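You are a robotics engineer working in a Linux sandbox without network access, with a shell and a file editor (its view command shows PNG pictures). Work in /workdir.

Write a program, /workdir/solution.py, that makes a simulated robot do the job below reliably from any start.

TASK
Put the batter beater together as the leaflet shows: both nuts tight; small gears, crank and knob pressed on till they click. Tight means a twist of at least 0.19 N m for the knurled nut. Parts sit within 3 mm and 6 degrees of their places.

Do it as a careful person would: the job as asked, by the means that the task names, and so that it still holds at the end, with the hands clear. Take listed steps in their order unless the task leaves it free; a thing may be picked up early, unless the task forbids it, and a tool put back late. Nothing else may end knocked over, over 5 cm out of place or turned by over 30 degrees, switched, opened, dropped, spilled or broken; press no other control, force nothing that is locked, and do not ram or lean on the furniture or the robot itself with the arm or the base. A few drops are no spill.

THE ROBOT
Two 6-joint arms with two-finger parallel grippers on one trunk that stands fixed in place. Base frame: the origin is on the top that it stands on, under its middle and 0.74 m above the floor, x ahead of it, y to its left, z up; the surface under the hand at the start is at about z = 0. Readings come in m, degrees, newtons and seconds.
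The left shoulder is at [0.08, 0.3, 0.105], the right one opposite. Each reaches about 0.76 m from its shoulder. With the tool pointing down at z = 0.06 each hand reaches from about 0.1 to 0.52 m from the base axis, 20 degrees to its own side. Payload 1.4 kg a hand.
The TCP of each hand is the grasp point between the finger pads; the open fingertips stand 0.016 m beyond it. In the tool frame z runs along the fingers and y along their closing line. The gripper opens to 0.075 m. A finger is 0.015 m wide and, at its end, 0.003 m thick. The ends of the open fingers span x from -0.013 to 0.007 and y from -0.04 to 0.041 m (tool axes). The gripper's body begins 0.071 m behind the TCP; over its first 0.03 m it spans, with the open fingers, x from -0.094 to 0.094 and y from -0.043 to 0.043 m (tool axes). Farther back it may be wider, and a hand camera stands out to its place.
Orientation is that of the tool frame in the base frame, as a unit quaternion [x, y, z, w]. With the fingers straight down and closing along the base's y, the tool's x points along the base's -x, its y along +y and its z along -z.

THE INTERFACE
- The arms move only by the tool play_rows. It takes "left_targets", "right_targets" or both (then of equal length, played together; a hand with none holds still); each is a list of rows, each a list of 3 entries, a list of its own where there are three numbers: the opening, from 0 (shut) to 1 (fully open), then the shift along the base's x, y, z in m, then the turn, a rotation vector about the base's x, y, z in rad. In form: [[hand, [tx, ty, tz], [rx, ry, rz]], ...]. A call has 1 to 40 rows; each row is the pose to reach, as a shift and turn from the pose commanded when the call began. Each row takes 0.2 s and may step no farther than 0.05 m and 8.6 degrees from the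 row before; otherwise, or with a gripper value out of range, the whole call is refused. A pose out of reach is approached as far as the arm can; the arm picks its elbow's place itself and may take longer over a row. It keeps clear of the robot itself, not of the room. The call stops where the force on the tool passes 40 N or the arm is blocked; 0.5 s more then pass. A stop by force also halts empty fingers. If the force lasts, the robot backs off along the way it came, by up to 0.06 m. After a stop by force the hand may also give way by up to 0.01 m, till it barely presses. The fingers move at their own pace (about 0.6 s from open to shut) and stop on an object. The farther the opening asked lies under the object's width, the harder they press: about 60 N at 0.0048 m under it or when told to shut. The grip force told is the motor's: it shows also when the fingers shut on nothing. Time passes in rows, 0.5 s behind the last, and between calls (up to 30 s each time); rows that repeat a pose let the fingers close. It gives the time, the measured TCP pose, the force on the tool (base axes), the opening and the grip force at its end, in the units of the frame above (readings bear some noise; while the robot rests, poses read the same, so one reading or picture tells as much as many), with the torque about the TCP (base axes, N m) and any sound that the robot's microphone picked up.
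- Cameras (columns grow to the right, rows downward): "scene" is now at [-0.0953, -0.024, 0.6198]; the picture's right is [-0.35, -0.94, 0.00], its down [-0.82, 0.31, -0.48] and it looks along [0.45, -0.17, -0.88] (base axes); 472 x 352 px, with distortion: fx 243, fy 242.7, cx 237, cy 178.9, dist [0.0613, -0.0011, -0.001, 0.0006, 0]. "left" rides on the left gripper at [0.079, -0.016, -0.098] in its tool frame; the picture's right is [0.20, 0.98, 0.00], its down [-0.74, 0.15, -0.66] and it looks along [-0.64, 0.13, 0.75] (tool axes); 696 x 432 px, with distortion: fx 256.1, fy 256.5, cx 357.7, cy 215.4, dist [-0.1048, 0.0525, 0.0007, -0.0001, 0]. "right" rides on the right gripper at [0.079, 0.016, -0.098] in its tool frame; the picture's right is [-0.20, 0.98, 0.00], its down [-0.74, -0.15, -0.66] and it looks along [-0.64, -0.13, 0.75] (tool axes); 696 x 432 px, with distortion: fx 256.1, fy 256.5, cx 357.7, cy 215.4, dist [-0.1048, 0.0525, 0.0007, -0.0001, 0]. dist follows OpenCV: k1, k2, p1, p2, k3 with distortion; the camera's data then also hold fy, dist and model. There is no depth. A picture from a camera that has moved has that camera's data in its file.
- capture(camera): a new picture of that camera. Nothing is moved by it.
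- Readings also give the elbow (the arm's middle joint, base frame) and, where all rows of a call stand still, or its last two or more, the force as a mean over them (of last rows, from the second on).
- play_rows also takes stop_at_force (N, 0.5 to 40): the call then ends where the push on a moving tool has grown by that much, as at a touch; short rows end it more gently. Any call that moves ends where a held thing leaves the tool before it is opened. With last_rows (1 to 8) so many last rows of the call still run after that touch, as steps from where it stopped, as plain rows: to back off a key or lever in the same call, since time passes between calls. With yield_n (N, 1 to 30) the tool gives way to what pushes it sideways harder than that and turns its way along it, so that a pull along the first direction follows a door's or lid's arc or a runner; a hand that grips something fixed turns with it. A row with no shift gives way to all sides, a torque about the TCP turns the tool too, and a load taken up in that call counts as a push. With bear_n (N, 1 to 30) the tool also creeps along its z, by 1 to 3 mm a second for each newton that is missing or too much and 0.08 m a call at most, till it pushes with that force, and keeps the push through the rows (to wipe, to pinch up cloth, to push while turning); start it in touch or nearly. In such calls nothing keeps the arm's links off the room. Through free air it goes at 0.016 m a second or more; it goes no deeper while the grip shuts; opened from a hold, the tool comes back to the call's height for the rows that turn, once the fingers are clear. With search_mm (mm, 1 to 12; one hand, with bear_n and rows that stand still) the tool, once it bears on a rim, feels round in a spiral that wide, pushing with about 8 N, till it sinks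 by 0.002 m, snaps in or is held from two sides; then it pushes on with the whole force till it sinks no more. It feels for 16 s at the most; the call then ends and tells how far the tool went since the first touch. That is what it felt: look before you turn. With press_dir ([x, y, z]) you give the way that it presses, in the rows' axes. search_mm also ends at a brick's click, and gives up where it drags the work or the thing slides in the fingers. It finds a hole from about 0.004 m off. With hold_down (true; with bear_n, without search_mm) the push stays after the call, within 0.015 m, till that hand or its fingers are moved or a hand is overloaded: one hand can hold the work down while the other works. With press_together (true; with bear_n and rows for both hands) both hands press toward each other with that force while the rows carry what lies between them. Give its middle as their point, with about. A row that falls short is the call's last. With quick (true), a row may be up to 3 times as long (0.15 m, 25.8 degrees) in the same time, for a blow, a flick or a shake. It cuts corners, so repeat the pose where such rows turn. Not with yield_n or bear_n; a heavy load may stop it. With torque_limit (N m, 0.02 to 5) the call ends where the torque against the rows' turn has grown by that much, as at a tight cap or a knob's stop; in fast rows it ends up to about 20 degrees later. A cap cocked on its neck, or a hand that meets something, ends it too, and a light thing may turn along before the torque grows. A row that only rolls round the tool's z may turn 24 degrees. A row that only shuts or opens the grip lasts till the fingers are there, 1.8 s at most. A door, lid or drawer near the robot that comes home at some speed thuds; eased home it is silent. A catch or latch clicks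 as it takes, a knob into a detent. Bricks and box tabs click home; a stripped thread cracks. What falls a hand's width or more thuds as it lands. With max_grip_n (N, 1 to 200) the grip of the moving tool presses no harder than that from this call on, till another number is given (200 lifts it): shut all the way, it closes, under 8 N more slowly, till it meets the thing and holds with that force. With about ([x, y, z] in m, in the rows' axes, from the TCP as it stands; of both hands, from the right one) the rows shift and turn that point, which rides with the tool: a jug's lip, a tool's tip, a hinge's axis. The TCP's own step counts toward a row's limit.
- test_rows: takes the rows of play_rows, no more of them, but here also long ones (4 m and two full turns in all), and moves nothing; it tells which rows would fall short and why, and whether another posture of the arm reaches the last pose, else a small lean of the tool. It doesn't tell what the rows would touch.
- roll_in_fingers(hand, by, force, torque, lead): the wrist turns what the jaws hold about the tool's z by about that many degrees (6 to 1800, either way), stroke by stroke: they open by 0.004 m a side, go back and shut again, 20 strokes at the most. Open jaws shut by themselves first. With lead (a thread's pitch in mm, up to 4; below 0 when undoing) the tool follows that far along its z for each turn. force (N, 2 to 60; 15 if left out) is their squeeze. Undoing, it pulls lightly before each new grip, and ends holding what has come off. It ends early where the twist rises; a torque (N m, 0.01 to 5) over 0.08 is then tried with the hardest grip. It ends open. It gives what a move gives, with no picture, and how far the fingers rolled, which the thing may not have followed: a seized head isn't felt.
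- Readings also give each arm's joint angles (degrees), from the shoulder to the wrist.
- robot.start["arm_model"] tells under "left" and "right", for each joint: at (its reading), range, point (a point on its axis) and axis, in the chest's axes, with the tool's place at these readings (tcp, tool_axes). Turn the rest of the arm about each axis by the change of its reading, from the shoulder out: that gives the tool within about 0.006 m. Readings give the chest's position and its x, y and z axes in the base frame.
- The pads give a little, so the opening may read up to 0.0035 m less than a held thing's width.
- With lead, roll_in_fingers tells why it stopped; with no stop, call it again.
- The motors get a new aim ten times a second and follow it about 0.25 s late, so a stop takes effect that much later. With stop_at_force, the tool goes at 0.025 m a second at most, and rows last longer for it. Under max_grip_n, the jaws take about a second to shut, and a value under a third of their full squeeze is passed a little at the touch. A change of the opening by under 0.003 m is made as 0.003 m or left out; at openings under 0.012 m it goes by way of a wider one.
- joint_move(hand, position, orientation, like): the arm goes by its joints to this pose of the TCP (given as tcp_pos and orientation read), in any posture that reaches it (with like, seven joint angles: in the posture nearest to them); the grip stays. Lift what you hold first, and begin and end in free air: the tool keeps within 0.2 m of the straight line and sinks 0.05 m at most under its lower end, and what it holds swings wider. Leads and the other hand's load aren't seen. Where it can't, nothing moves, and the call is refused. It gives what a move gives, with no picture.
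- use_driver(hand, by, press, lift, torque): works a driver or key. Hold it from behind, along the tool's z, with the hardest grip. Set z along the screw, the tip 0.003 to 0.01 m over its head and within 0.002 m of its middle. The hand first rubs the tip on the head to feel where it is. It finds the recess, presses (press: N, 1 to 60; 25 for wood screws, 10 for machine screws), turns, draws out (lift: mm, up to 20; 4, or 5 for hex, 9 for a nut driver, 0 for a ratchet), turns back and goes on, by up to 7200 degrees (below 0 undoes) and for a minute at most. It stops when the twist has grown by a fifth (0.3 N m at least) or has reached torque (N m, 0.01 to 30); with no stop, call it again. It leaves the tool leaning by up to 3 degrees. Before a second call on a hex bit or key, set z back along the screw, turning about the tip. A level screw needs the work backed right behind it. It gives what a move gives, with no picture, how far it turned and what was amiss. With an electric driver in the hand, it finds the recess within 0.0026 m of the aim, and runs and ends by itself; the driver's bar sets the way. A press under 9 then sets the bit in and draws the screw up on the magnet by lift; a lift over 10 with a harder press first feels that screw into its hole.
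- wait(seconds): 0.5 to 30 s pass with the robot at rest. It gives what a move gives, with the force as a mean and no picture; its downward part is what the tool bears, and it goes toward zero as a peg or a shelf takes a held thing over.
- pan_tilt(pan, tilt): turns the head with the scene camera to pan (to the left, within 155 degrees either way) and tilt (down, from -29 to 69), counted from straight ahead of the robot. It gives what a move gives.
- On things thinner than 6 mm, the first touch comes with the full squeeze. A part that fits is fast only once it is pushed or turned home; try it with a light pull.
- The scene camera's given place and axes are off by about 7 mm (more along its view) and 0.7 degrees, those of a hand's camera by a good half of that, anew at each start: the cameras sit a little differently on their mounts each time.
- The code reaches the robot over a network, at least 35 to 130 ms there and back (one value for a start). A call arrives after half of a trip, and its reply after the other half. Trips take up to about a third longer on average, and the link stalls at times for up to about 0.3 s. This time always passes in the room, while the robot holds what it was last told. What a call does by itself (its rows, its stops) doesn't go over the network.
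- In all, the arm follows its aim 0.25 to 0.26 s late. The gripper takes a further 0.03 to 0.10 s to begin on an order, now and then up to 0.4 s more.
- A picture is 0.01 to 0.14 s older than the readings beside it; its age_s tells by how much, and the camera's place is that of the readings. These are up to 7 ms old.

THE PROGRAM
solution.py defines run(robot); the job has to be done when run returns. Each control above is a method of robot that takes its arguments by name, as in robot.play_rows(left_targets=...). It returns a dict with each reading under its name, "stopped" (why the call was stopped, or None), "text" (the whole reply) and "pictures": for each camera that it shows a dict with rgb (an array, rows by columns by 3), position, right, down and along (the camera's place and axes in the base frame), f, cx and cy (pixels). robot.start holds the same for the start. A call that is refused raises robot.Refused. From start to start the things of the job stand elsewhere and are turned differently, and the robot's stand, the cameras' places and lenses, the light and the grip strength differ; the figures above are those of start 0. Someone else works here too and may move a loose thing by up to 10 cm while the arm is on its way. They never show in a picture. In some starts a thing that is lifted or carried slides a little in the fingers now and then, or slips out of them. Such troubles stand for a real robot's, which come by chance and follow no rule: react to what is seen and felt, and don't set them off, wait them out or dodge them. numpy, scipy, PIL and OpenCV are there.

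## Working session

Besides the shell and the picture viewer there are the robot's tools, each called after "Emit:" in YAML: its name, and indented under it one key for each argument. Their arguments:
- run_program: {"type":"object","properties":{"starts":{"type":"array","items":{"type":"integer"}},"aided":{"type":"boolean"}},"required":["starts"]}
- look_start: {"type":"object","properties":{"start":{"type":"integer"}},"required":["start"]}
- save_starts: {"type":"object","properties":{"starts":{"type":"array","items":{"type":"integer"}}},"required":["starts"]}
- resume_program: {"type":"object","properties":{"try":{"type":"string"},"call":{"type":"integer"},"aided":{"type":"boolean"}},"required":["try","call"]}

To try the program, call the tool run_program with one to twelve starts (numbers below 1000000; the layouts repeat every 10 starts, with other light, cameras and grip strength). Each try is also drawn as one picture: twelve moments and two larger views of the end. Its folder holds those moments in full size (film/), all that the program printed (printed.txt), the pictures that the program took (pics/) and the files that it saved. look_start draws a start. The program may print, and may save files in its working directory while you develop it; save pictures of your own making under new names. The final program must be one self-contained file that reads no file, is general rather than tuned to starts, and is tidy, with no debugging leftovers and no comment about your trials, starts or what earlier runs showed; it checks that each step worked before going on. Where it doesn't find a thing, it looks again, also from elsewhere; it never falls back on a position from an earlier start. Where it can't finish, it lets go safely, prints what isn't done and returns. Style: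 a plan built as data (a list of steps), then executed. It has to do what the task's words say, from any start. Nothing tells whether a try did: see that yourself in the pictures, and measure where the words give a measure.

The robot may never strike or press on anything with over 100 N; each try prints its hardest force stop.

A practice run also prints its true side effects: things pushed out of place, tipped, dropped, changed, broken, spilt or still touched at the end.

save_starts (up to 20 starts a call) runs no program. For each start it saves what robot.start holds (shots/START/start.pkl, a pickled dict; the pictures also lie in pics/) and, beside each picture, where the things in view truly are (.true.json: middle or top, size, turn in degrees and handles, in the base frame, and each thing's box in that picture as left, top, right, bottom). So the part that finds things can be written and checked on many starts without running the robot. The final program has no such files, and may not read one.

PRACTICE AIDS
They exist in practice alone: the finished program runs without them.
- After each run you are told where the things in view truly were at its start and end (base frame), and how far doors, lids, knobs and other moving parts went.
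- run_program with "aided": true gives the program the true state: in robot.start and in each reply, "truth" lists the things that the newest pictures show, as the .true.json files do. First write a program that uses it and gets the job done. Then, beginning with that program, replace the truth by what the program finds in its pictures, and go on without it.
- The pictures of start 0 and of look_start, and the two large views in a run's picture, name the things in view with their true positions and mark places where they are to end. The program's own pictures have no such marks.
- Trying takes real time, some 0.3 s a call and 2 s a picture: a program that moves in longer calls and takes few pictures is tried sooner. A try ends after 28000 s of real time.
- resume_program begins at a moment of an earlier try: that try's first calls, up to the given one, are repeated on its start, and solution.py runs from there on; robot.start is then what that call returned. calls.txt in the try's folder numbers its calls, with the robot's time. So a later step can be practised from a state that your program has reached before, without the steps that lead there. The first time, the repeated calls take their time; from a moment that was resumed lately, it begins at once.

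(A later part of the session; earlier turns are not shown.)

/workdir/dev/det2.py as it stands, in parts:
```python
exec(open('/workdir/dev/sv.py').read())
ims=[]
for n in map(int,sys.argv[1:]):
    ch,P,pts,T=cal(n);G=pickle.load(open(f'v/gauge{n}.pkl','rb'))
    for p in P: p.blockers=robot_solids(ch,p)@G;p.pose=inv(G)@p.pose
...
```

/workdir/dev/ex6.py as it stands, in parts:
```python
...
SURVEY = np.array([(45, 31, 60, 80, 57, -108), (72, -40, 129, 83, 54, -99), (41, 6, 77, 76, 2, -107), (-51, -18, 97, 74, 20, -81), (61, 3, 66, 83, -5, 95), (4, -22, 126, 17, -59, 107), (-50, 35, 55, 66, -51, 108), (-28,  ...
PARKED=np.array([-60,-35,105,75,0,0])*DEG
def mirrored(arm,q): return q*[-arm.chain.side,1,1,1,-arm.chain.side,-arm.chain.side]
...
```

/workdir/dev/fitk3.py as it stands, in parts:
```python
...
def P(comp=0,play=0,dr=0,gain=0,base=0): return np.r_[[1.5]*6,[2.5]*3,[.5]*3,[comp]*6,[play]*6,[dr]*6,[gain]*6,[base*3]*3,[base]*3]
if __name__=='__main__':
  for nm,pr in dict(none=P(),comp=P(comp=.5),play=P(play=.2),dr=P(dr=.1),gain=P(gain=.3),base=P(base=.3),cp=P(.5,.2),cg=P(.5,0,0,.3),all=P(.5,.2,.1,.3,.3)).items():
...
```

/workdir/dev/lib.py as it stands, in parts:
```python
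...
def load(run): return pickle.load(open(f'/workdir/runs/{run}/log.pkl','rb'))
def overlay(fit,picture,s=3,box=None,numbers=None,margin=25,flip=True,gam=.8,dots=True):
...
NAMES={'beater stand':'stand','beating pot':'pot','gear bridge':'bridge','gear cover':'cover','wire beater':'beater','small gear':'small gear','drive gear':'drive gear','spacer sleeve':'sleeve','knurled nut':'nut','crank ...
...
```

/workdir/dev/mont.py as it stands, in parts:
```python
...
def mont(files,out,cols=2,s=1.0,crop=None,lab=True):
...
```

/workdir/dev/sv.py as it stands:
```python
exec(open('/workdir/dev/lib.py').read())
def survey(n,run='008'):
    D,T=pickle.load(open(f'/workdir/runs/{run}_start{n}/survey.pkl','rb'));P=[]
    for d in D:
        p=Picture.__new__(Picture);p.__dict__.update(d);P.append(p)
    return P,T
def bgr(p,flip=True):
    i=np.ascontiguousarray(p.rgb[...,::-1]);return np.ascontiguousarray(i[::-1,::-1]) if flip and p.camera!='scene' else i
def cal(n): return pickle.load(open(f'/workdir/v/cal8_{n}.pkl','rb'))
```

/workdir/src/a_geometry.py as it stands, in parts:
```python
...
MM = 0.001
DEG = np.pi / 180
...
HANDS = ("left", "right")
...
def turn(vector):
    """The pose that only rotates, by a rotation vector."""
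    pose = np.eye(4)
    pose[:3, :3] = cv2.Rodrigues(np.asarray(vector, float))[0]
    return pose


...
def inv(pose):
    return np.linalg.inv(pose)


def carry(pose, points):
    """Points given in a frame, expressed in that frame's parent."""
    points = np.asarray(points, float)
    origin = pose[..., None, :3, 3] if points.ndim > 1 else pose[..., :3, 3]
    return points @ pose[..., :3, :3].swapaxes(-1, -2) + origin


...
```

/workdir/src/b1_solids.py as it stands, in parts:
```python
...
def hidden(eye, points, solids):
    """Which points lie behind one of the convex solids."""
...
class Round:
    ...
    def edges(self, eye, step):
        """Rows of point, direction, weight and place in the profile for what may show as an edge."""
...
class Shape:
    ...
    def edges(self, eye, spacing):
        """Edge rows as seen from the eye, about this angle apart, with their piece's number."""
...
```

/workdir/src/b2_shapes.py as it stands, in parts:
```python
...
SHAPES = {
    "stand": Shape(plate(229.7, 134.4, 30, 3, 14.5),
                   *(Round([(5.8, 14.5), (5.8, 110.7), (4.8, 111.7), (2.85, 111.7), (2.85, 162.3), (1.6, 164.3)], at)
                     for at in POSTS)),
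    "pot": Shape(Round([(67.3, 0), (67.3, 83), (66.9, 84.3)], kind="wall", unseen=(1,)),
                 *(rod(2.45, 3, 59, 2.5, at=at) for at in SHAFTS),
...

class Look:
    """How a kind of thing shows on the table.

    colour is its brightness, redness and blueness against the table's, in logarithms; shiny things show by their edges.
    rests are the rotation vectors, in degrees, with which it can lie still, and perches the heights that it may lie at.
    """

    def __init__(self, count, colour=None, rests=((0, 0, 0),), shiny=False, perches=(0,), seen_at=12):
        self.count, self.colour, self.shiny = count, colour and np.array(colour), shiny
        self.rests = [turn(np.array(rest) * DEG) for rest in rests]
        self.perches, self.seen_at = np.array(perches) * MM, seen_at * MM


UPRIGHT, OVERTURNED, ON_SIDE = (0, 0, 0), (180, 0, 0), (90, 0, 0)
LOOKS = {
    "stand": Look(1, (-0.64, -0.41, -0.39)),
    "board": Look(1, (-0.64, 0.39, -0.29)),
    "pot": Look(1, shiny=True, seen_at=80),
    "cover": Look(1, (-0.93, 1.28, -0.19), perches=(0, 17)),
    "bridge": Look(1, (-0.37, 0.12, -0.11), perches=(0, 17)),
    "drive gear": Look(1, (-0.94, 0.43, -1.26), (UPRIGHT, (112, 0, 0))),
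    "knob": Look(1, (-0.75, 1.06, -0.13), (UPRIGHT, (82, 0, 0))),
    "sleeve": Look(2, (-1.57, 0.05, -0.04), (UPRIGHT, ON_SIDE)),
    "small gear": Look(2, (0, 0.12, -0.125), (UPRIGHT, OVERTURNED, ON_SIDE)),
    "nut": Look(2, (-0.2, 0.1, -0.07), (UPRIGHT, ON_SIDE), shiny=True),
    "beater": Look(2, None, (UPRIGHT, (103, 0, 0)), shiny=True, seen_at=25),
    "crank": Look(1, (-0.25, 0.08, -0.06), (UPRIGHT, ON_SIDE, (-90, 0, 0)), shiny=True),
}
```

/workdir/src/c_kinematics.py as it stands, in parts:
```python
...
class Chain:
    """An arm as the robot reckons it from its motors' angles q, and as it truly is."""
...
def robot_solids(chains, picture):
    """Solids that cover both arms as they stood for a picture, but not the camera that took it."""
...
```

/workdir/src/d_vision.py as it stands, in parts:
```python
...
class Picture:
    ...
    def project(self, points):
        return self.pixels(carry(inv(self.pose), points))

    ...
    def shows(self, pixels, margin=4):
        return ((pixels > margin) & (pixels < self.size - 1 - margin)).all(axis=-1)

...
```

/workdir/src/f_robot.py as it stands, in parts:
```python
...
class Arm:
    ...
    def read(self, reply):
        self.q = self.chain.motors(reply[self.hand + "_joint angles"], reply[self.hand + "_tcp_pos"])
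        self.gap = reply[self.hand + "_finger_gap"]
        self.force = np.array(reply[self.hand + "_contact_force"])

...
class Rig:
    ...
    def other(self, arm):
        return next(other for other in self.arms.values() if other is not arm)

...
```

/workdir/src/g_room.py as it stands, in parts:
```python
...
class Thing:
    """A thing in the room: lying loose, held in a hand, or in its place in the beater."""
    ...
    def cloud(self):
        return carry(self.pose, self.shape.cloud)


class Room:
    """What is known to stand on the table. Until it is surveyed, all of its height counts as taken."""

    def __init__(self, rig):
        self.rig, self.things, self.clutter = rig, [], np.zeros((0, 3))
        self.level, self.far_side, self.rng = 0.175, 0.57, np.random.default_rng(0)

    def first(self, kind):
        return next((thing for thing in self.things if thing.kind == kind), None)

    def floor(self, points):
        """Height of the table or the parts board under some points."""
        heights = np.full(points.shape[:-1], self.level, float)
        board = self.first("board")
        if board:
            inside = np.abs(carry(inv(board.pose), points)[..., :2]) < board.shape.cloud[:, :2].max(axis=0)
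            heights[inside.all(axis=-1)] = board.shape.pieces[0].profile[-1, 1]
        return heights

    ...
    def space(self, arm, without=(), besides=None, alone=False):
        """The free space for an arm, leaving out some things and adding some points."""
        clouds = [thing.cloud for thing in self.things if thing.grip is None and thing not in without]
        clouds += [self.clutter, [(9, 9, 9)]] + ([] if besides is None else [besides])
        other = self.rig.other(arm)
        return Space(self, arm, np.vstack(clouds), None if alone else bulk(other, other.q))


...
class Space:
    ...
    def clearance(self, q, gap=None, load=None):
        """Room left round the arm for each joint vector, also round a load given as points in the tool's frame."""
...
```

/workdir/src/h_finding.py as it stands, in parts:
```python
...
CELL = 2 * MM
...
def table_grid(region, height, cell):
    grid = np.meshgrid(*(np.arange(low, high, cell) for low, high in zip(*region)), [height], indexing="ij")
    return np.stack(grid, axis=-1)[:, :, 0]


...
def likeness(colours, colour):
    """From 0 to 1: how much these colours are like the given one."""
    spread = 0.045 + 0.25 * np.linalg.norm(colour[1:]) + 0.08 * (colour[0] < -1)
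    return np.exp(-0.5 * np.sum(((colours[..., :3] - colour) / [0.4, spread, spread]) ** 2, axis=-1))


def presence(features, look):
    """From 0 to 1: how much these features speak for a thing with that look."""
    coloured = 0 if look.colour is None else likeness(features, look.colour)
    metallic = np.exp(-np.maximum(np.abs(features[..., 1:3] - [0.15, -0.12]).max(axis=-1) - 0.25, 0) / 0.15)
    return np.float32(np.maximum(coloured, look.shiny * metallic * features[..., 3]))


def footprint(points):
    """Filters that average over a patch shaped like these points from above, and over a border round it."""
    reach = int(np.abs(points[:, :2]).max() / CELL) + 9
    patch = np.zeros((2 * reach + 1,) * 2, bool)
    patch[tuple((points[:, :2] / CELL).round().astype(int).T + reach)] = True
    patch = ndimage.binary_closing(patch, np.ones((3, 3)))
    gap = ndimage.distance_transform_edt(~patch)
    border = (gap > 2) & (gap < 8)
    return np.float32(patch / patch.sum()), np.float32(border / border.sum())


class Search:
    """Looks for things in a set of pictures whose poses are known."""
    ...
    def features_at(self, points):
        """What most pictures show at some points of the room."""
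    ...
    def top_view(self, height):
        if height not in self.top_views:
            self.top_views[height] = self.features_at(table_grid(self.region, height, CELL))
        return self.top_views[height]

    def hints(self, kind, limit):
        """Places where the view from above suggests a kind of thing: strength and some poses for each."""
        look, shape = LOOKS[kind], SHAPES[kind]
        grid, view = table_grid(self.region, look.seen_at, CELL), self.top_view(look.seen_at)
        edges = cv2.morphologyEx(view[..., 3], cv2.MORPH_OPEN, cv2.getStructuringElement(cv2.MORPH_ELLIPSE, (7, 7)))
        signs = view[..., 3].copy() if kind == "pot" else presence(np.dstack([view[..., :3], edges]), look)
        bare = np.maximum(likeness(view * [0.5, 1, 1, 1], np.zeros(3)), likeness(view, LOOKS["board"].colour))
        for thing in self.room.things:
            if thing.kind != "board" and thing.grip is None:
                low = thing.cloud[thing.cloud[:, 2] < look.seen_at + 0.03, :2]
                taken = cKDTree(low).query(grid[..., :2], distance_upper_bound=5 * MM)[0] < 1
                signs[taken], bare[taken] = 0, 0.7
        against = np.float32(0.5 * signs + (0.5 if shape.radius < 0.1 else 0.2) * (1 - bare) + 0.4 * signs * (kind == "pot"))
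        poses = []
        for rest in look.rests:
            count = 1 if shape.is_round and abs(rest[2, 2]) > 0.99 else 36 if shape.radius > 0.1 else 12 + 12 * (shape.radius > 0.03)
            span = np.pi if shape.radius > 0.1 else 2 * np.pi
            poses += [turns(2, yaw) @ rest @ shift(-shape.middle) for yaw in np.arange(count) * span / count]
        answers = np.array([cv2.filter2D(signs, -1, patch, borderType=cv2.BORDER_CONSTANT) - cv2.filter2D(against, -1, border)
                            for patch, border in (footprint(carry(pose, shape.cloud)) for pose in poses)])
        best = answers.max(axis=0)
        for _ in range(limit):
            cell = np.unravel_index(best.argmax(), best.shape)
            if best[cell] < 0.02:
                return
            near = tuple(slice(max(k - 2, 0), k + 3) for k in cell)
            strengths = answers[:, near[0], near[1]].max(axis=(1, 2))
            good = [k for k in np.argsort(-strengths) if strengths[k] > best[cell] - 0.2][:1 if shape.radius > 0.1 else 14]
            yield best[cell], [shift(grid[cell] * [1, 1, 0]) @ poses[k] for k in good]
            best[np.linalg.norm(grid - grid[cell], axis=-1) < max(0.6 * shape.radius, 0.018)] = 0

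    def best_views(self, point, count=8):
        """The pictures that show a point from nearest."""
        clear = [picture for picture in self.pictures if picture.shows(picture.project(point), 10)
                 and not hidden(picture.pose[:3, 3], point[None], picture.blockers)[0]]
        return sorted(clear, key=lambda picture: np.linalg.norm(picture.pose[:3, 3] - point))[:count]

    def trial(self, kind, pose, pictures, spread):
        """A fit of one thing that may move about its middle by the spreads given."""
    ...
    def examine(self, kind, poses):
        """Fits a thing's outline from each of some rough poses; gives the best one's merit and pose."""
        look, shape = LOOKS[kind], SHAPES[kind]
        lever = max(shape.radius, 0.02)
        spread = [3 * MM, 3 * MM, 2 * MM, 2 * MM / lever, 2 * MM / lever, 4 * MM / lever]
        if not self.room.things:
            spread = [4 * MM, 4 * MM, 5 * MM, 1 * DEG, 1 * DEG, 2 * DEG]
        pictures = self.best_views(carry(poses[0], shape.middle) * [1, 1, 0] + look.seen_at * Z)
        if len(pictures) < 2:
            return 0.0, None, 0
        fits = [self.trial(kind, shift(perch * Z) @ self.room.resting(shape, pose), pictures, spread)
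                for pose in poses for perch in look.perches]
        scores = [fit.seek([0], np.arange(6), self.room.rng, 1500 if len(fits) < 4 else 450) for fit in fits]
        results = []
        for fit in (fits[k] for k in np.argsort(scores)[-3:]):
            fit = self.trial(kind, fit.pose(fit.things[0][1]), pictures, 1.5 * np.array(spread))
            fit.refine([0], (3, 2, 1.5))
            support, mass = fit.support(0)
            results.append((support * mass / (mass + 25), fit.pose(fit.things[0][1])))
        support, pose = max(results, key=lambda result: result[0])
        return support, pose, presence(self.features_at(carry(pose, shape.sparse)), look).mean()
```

View /workdir/v/a.png

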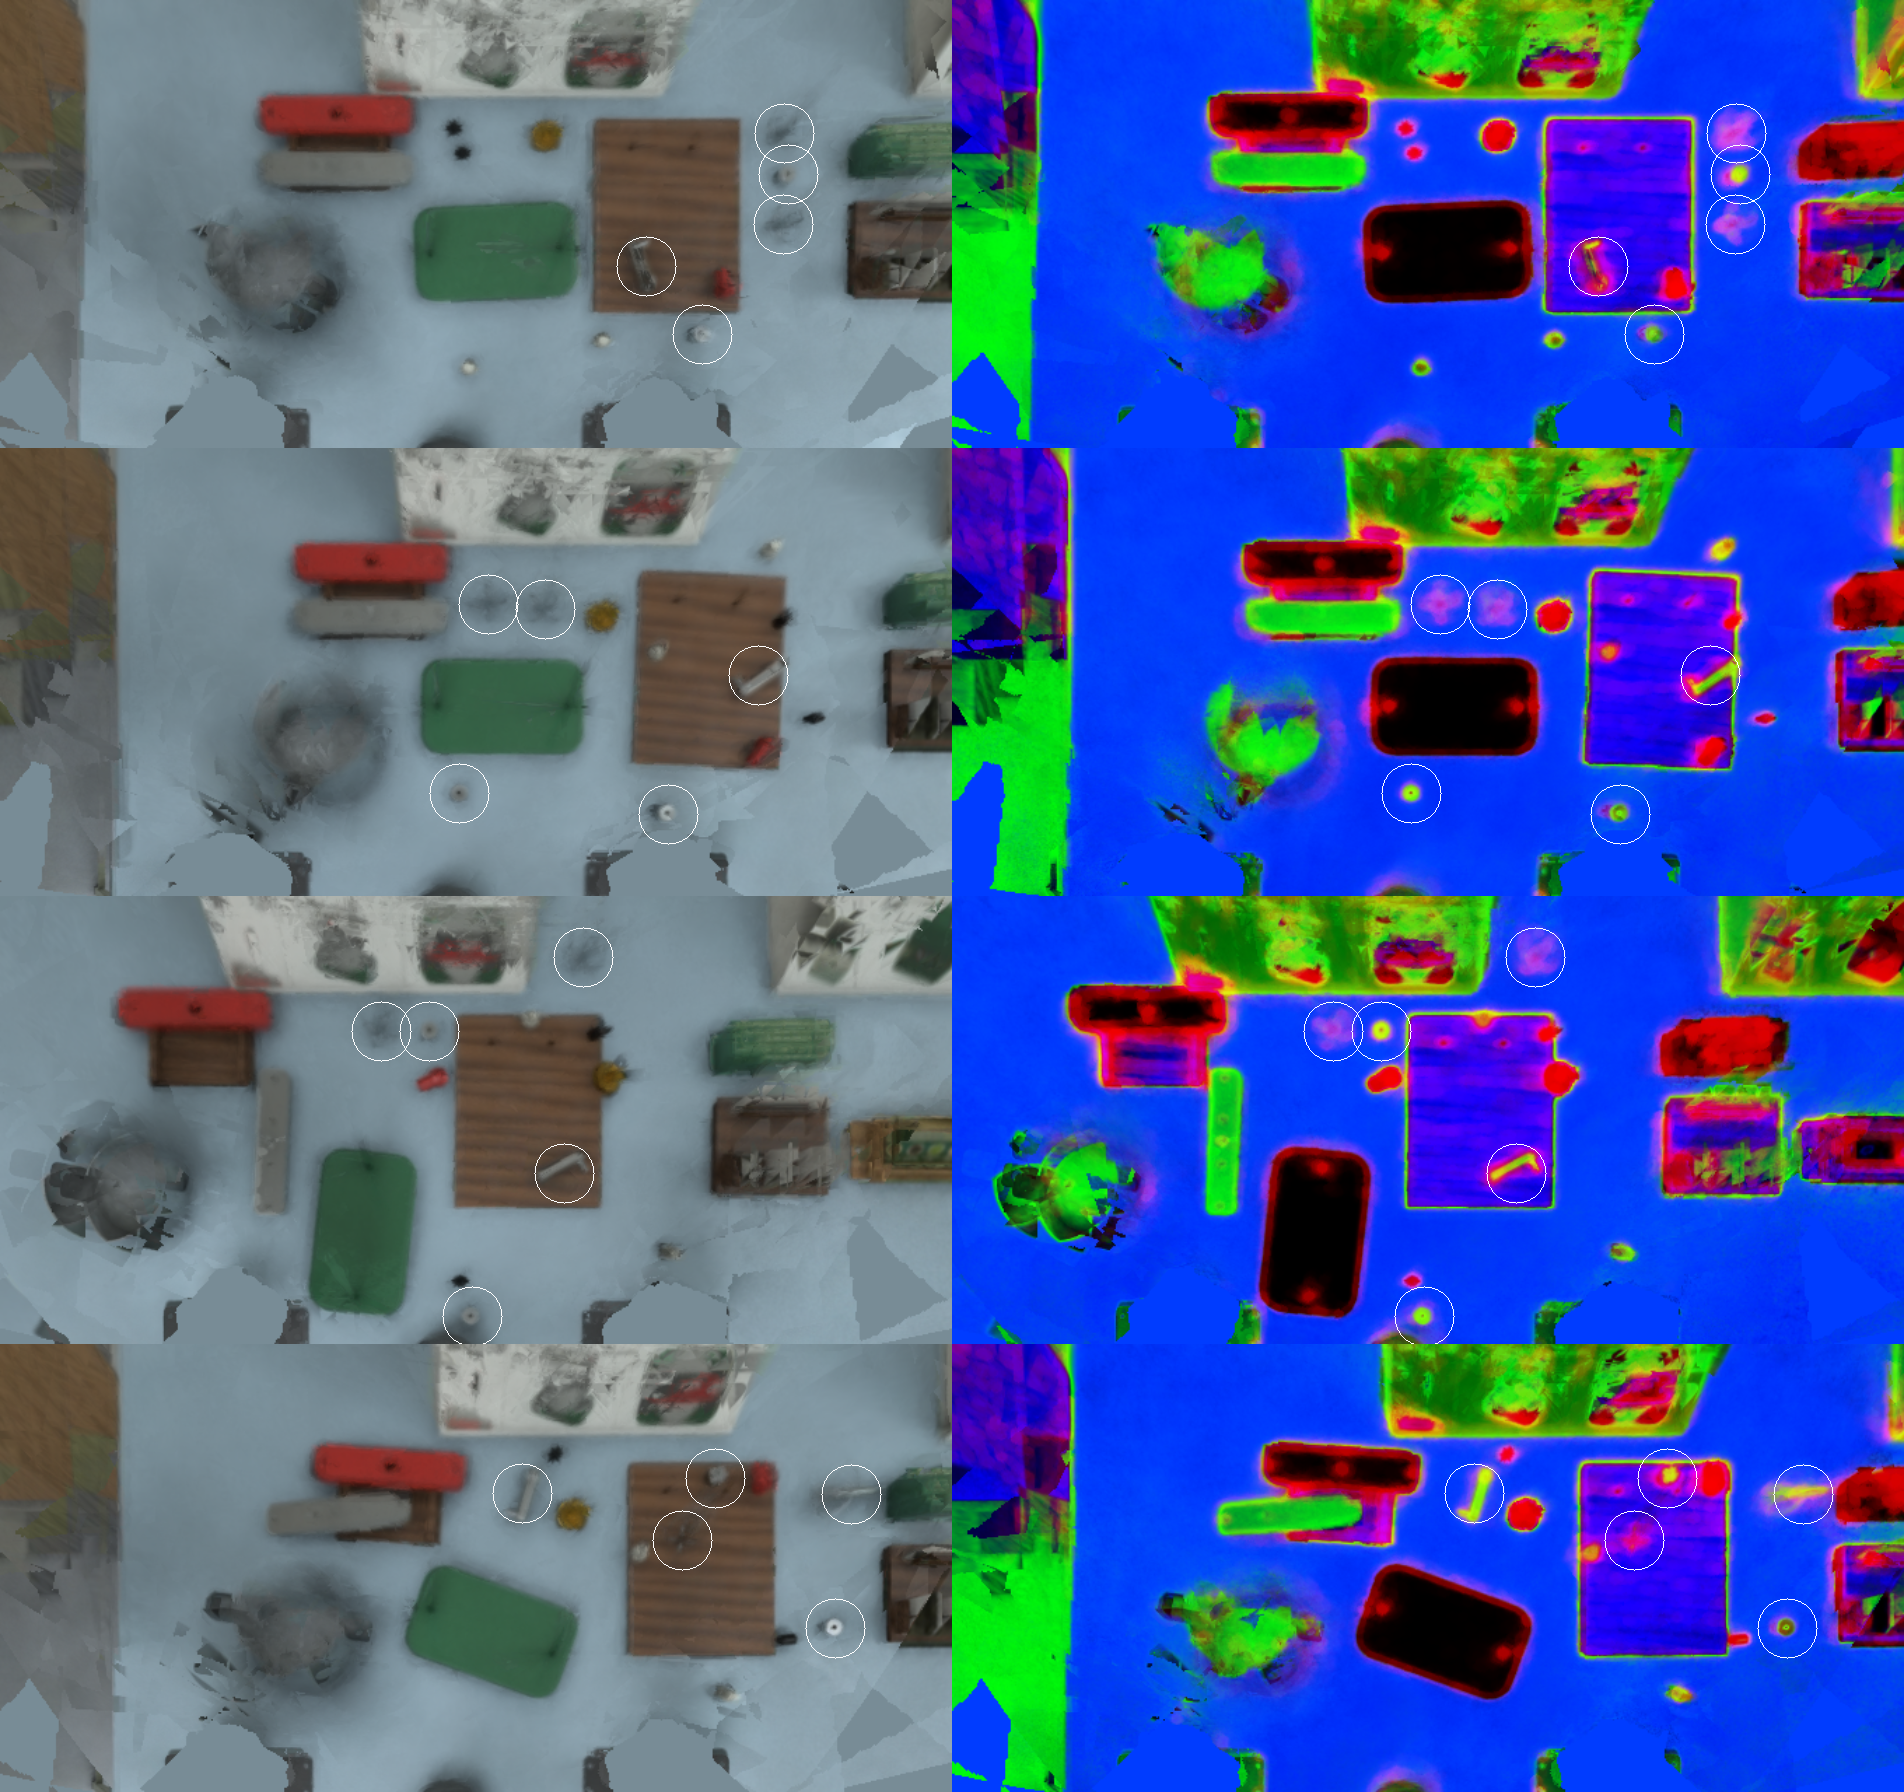

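```bash
cd /workdir && python3 - <<'EOF'
s=open('src/b2_shapes.py').read()
a=s.index('class Look')
s=s[:a]+'''class Look:
    """How a kind of thing shows on the table.

    outline is the share of its model's edges that a picture shows. colour is its brightness, redness and blueness
    against the table's, in logarithms; shiny things show by their edges. rests are the rotation vectors, in degrees,
    with which it can lie still, and perches the heights at which it may lie.
    """

    def __init__(self, count, outline, colour=None, rests=((0, 0, 0),), shiny=False, perches=(0,), seen_at=12):
        self.count, self.outline, self.colour, self.shiny = count, outline, colour and np.array(colour), shiny
        self.rests = [turn(np.array(rest) * DEG) for rest in rests]
        self.perches, self.seen_at = np.array(perches) * MM, seen_at * MM


UPRIGHT, OVERTURNED, ON_SIDE = (0, 0, 0), (180, 0, 0), (90, 0, 0)
LOOKS = {
    "stand": Look(1, 0.55, (-0.64, -0.41, -0.39)),
    "board": Look(1, 0.65, (-0.64, 0.39, -0.29)),
    "pot": Look(1, 0.4, shiny=True, seen_at=80),
    "cover": Look(1, 0.62, (-0.93, 1.28, -0.19), perches=(0, 17)),
    "bridge": Look(1, 0.58, (-0.37, 0.12, -0.11), perches=(0, 17)),
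    "drive gear": Look(1, 0.37, (-0.94, 0.43, -1.26), (UPRIGHT, (112, 0, 0))),
    "knob": Look(1, 0.42, (-0.75, 1.06, -0.13), (UPRIGHT, (82, 0, 0))),
    "sleeve": Look(2, 0.48, (-1.57, 0.05, -0.04), (UPRIGHT, ON_SIDE)),
    "small gear": Look(2, 0.54, (0, 0.12, -0.125), (UPRIGHT, OVERTURNED, ON_SIDE)),
    "nut": Look(2, 0.55, (-0.2, 0.1, -0.07), (UPRIGHT, ON_SIDE), shiny=True),
    "beater": Look(2, 0.4, None, (UPRIGHT, (103, 0, 0)), shiny=True),
    "crank": Look(1, 0.4, (-0.25, 0.08, -0.06), (UPRIGHT, ON_SIDE, (-90, 0, 0)), shiny=True),
}
LARGE = ("stand", "board", "pot", "cover", "bridge")
SMALL = tuple(kind for kind in LOOKS if kind not in LARGE)
'''
open('src/b2_shapes.py','w').write(s)
s=open('src/h_finding.py').read()
s=s.replace('''def footprint''','''def opened(image, width):
    """An image without its bright patches that are less than so many cells wide."""
    return cv2.morphologyEx(np.float32(image), cv2.MORPH_OPEN, cv2.getStructuringElement(cv2.MORPH_ELLIPSE, (width, width)))


def footprint''')
a=s.index('    def hints');b=s.index('        poses = []\n')
s=s[:a]+'''    def bareness(self, features, points):
        """From 0 to 1: how much features seen at some points look like the bare table or board."""
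        table = likeness(features * np.float32([0.5, 1, 1, 1]), np.zeros(3))
        return np.maximum(table, likeness(features, LOOKS["board"].colour) * (self.room.floor(points) > 0))

    def hints(self, kind, limit):
        """Places where the view from above suggests a kind of thing: some rough poses for each."""
        look, shape = LOOKS[kind], SHAPES[kind]
        grid, view = table_grid(self.region, look.seen_at, CELL), self.top_view(look.seen_at)
        signs = view[..., 3].copy() if kind == "pot" else presence(np.dstack([view[..., :3], opened(view[..., 3], 7)]), look)
        bare = self.bareness(view, grid)
        if kind in SMALL:
            signs[ndimage.binary_dilation(opened(ndimage.binary_closing(bare < 0.5, iterations=2), 27), iterations=2)] = 0
        for thing in self.room.things:
            if thing.kind != "board" and thing.grip is None:
                low = thing.cloud[thing.cloud[:, 2] < look.seen_at + 0.03, :2]
                taken = cKDTree(low).query(grid[..., :2], distance_upper_bound=5 * MM)[0] < 1
                signs[taken], bare[taken] = 0, 0.7
        against = np.float32(0.5 * signs + (0.4 if kind in SMALL else 0.2) * (1 - bare) + 0.4 * signs * (kind == "pot"))
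'''+s[b:]
s=s.replace("yield best[cell], [shift","yield [shift").replace("count = 1 if shape.is_round and abs(rest[2, 2]) > 0.99 else 36 if shape.radius > 0.1 else 12 + 12 * (shape.radius > 0.03)","count = 36 if kind in LARGE else 1 if shape.is_round and abs(rest[2, 2]) > 0.99 else 12 + 12 * (shape.radius > 0.03)").replace("np.pi if shape.radius > 0.1 else","np.pi if kind in LARGE else").replace("1 if shape.radius > 0.1 else 14","1 if kind in LARGE else 14")
s=s.replace("best[cell] < 0.02","best[cell] < 0.1")
s=s.replace('''        spread = [3 * MM, 3 * MM, 2 * MM, 2 * MM / lever, 2 * MM / lever, 4 * MM / lever]
''','''        spread = [4 * MM, 4 * MM, 2 * MM, 2 * MM / lever, 2 * MM / lever, 4 * MM / lever]
''')
s=s.replace("return 0.0, None, 0","return 0.0, poses[0]")
s=s.replace("1500 if len(fits) < 4 else 450","1500 if number < 3 else 600").replace("for fit in fits]\n        results","for number, fit in enumerate(fits)]\n        results")
s=s.replace('''        return support, pose, presence(self.features_at(carry(pose, shape.sparse)), look).mean()
''','''        present = presence(self.features_at(carry(pose, shape.sparse)), look).mean()
        return support / look.outline * min(0.5 + present, 1), pose

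    def find(self, kinds):
        """Adds the things of these kinds that the room still lacks, the clearest first."""
        found = []
        for kind in kinds:
            lacking = self.room.lacks(kind)
            for poses in self.hints(kind, lacking and lacking + (2 if kind in LARGE or not LOOKS[kind].shiny else 8)):
                merit, pose = self.examine(kind, poses)
                found.append((merit, Thing(kind, pose)))
        self.log = found
        for merit, thing in sorted(found, key=lambda entry: -entry[0]):
            if merit > 0.6 and self.room.lacks(thing.kind) and not any(thing.overlaps(other) for other in self.room.things):
                self.room.things.append(thing)
''')
open('src/h_finding.py','w').write(s)
s=open('src/g_room.py').read()
s=s.replace('''        return carry(self.pose, self.shape.cloud)
''','''        return carry(self.pose, self.shape.cloud)

    def overlaps(self, other):
        """Whether two things that were found would fill the same place."""
        if other.grip is not None or "board" in (self.kind, other.kind):
            return False
        smaller, larger = sorted((self, other), key=lambda thing: thing.shape.radius)
        return np.mean(cKDTree(larger.cloud).query(smaller.cloud)[0] < 4 * MM) > 0.3
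''')
s=s.replace('''    def floor(self''','''    def lacks(self, kind):
        return LOOKS[kind].count - sum(thing.kind == kind for thing in self.things)

    def floor(self''')
open('src/g_room.py','w').write(s)
EOF
cat > dev/det1.py <<'EOF'
exec(open('/workdir/dev/sv.py').read())
def report(room,T,log):
    TT=[(NAMES.get(t['name'],t['name'].split()[-1]),np.array(t['centre']),t) for t in T];good=[];bad=[];rej=[]
    for m,th in sorted(log,key=lambda e:-e[0]):
        c=th.middle;near=min(TT,key=lambda t:np.linalg.norm((t[1]-c)[:2]));d=np.linalg.norm((near[1]-c)[:2]);ok=near[0]==th.kind and d<.008
        tl=np.arccos(th.pose[2,2])/DEG;ok=ok and abs(tl-near[2]['tilt'])<12
        if th in room.things:(good if ok else bad).append(f"{th.kind[:3]} {m:.2f}"+('' if ok else f" ({near[0]} d{d*1e3:.0f} t{tl:.0f}/{near[2].get('tilt')})"))
        elif not ok:rej.append(f"{th.kind[:3]}@{near[0][:3] if d<.03 else '-'} {m:.2f}")
    print('  ok',len(good),good[-3:],'BAD',bad,'lacks',[k for k in LOOKS if room.lacks(k)],'rej',rej[:3])
if __name__=='__main__':
  for n in map(int,sys.argv[1:]):
    ch,P,pts,T=cal(n);G=pickle.load(open(f'v/gauge{n}.pkl','rb'))
    for p in P: p.blockers=robot_solids(ch,p)@G;p.pose=inv(G)@p.pose
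    room=Room(None);room.level=0;t0=time.time();S=Search(room,P);log=[]
    for kinds in (LARGE,SMALL):S.find(kinds);log+=S.log
    print(n,f'{time.time()-t0:.0f}s',end='');report(room,T,log)
EOF
(python3 dev/det1.py 0 1 2 3 4 > v/o1.txt & python3 dev/det1.py 5 6 7 8 9 > v/o2.txt; wait; cat v/o1.txt v/o2.txt)
```

```text
0 38s  ok 16 ['sle 0.91', 'sle 0.79', 'dri 0.72'] BAD [] lacks [] rej ['nut@sle 0.71', 'cra@nut 0.71', 'sma@nut 0.69']
1 35s  ok 14 ['nut 0.88', 'dri 0.85', 'sma 0.74'] BAD ['cra 0.70 (crank d18 t95/90)'] lacks ['nut'] rej ['bea@bea 0.68', 'bea@cra 0.67', 'cra@- 0.64']
2 39s  ok 15 ['sma 0.85', 'sle 0.84', 'sle 0.70'] BAD ['cra 0.83 (crank d17 t96/90)'] lacks [] rej ['bea@cra 0.77', 'nut@sle 0.74', 'nut@cra 0.73']
3 37s  ok 16 ['sle 0.88', 'sle 0.87', 'dri 0.74'] BAD [] lacks [] rej ['sma@nut 0.66', 'sma@nut 0.63', 'nut@sle 0.62']
4 41s  ok 14 ['nut 0.85', 'sle 0.83', 'sle 0.70'] BAD ['dri 0.67 (drive gear d5 t4/17)'] lacks ['small gear'] rej ['bea@cra 0.88', 'bea@cra 0.82', 'nut@cra 0.64']
5 38s  ok 15 ['sle 0.89', 'sle 0.88', 'bea 0.84'] BAD [] lacks ['beater'] rej ['cra@- 0.73', 'bea@cra 0.66', 'sma@nut 0.63']
6 39s  ok 14 ['kno 0.84', 'bea 0.83', 'sma 0.72'] BAD [] lacks ['nut'] rej ['cra@cra 0.80', 'bea@cra 0.77', 'nut@sle 0.70']
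7 39s  ok 16 ['pot 0.80', 'nut 0.77', 'sle 0.63'] BAD [] lacks [] rej ['cra@cra 0.66', 'nut@cra 0.60', 'sma@nut 0.60']
8 38s  ok 16 ['pot 0.68', 'bri 0.67', 'sle 0.65'] BAD [] lacks [] rej ['cra@cra 0.75', 'cra@cra 0.62', 'nut@sle 0.55']
9 40s  ok 14 ['sma 0.93', 'dri 0.88', 'nut 0.83'] BAD [] lacks ['sleeve', 'beater'] rej ['cra@cra 0.71', 'cra@cra 0.69', 'bri@- 0.62']
```

```bash
cd /workdir && cat > dev/cover.py <<'EOF'
exec(open('/workdir/dev/sv.py').read())
src=open('dev/ex6.py').read();exec(src[:src.index('def run')])
class A: pass
class R: pass
ch={h:Chain(h) for h in HANDS};P,T=survey(0);rig=R();arms={}
for h in HANDS:
    a=A();a.chain=ch[h];a.gap=.075;a.load=None;a.hand=h;a.q=mirrored(a,PARKED);arms[h]=a
rig.other=lambda a:arms['left' if a.hand=='right' else 'right']
room=Room(rig);g=table_grid(((.07,-.66),(.64,.6)),.01,.02);G=g.reshape(-1,3)
G=G[(np.linalg.norm(np.abs(G[:,:2])-[.06,.3],axis=1)>.085)]
cam={h:[p for p in P if p.camera==h][0] for h in HANDS}
def sees(h,q):
    p=cam[h];p.joints={k:arms[k].q for k in HANDS};p.joints[h]=q;p.pose=ch[h].tool(q)@ch[h].mount
    d=p.pose[:3,3]-G;r=np.linalg.norm(d,axis=1);ok=p.shows(p.project(G),15)&(d[:,2]>.45*r)
    ok[ok]=~hidden(p.pose[:3,3],G[ok],robot_solids(ch,p))
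    return ok*np.clip((.62-r)/.3,0,1)
def both(q): return sum(sees(h,mirrored(arms[h],q)) for h in HANDS)
c=sum(both(q) for q in SURVEY)
def show(c):
    M=np.full(g.shape[:2],-1);ix=((G[:,:2]-[.07,-.66])/.02).round().astype(int);M[ix[:,0],ix[:,1]]=c.round().clip(0,9)
    print('\n'.join(''.join(' ' if v<0 else str(v) for v in r[::-1]) for r in M[::-2]))
show(c)
rng=np.random.default_rng(1);Q=rng.uniform([-120,-70,35,-30,-80,-110],[120,60,160,84,80,110],(12000,6))*DEG
tool=ch['right'].tool(Q);Q=Q[((tool@ch['right'].mount)[:,2,2]<-.5)&(tool[:,2,3]<.45)&(tool[:,1,3]<.1)&(tool[:,0,3]>0.02)]
Q=Q[np.concatenate([room.space(arms['right']).clearance(Q[k:k+100]) for k in range(0,len(Q),100)])>.03];print(len(Q))
V=np.array([both(q) for q in Q]);cost=lambda c:np.exp(-c/1.5).sum(-1)
pick=[]
for k in range(4):
    b=cost(c+V[pick].sum(0)+V).argmin();pick.append(b)
for it in range(3):
    for k in range(4):
        rest=pick[:k]+pick[k+1:];pick[k]=cost(c+V[rest].sum(0)+V).argmin()
print((Q[pick]/DEG).round().astype(int).tolist());show(c+V[pick].sum(0))
EOF
python3 dev/cover.py
```

```text
111111111112222222233333322222222233333322222222111111111112200
111122222222223333333333332221222333333333333222222222211111111
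222222223333333333343333333344433333333433333333333222222222221
222222223333333323444444445554555444444443233333333222222222222
222232223333333333444455666666666665544443333333333222322222222
232322222333344433335566666667666666655433344433333222233322222
223233333444445544434566666544446666654344445444443333323222211
233333333344444333555565555566655555655553334444433333333322221
333333333343234455555554445556656444555555544423333333333332221
332233333433234555665556555455545556555665544323333333322333211
333333344333334555566666555445445556666655454333334433333233221
212233333322223345667766654443444566677666433222232333322122222
112222222222222334445544454433344455455444332111222222222211222
12222222222       33334433322222223443333       222222222211111
1222222222         222223222222222222222         12222222211111
155
[[-35, -6, 98, 51, -35, 96], [-6, -12, 106, 75, 54, -62], [-6, -12, 106, 75, 54, -62], [-25, -23, 108, 63, -25, 96]]
222233332223333333333333322222222233333333333333222333322222210
333333344333334444444433332221222333344444444433334433333332221
333334445444444445555443333344433333445555444444445444333333322
344445455644455545556544445554555444456555455544465545444433333
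445554456655555544556665666666666665666554455555566544555444433
554555555555555555556677776667666777766655555555555555555554444
445566655776666655556777666544446677776555556666775556655444533
456665344465555555667776566566656656777665555565644455666544333
554333344454356786677665556556656555677766875534444433334554433
555555344444348886876667665455546667666776878434433435555554333
555666566565567887677777655445445667777767587655656656655454333
434455566544564456667776654443444566777666654654455655544343333
334444445444233445556644454433344455466555443232445444444422333
23444444422       33334433322222223443333       222444443322223
2334442232         222223222222222222222         12222433321111
```

```bash
cd /workdir && cat > dev/det3.py <<'EOF'
exec(open('/workdir/dev/sv.py').read())
ims=[]
for n,kind,k in eval(sys.argv[1]):
    ch,P,pts,T=cal(n);G=pickle.load(open(f'v/gauge{n}.pkl','rb'))
    for p in P: p.blockers=robot_solids(ch,p)@G;p.pose=inv(G)@p.pose
    room=Room(None);room.level=0;S=Search(room,P);S.find(['stand','board'])
    t=sorted([t for t in T if NAMES.get(t['name'])==kind],key=lambda t:t['centre'][0])[k];c=np.array(t['centre'])
    H=list(S.hints(kind,20));d=[np.linalg.norm((carry(h[0],SHAPES[kind].middle)-c)[:2]) for h in H];b=np.argmin(d)
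    m,pose=S.examine(kind,H[b]);print(n,kind,c,'rank',b,'d',round(d[b]*1e3),len(H[b]),'merit',round(m,2),(carry(pose,SHAPES[kind].middle)-c)*1e3,'tilt',np.arccos(pose[2,2])/DEG)
    V=S.best_views(c);f=S.trial(kind,pose,V,[1e-3]*6);print([P.index(p) for p in V])
    for p in (V+V)[:7]:
        px=p.project(c);w=35 if kind in('beater','crank') else 22;ims.append(overlay(f,p,240,np.r_[px-w,px+w],[0]))
mont(ims,'v/a.png',7,1)
EOF
python3 dev/det3.py "[(1,'nut',0),(4,'small gear',0),(5,'beater',0),(6,'nut',0),(9,'sleeve',0),(9,'beater',0),(1,'crank',0)]"
```

```text
1 nut [ 0.202 -0.364  0.006] rank 12 d 4 13 merit 0.97 [-0.483  0.95  -2.002] tilt 2.0961520319778972
[14, 17, 11, 15, 2, 5, 22, 21]
4 small gear [ 0.17  -0.32   0.009] rank 4 d 4 14 merit 0.59 [-0.884 -0.051  0.124] tilt 2.380712725071798
[20, 14, 18, 11, 15, 5, 2, 10]
5 beater [ 0.236 -0.463  0.057] rank 17 d 6 14 merit 0.87 [-0.97  -0.856 -3.025] tilt 0.2219102343394643
[20, 19, 14, 12, 15, 22]
6 nut [ 0.274 -0.554  0.006] rank 2 d 72 13 merit 0.71 [-16.193  68.343   4.511] tilt 89.27456214481482
[20, 19, 14, 12, 11, 15]
9 sleeve [ 0.34  -0.166  0.019] rank 0 d 262 1 merit 0.94 [ 98.965 242.579  -7.351] tilt 1.36132166502481
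[13, 12, 18, 2, 4, 20, 19, 5]
9 beater [0.099 0.045 0.057] rank 12 d 4 10 merit 0.89 [0.914 1.584 1.743] tilt 0.3134603228478515
[15, 4, 9, 7, 21, 22, 10, 8]
1 crank [ 0.299 -0.283  0.017] rank 3 d 4 14 merit 0.6 [-2.946  9.659 10.061] tilt 9.26645347079354
[12, 20, 19, 17, 4, 2, 5, 1]
```

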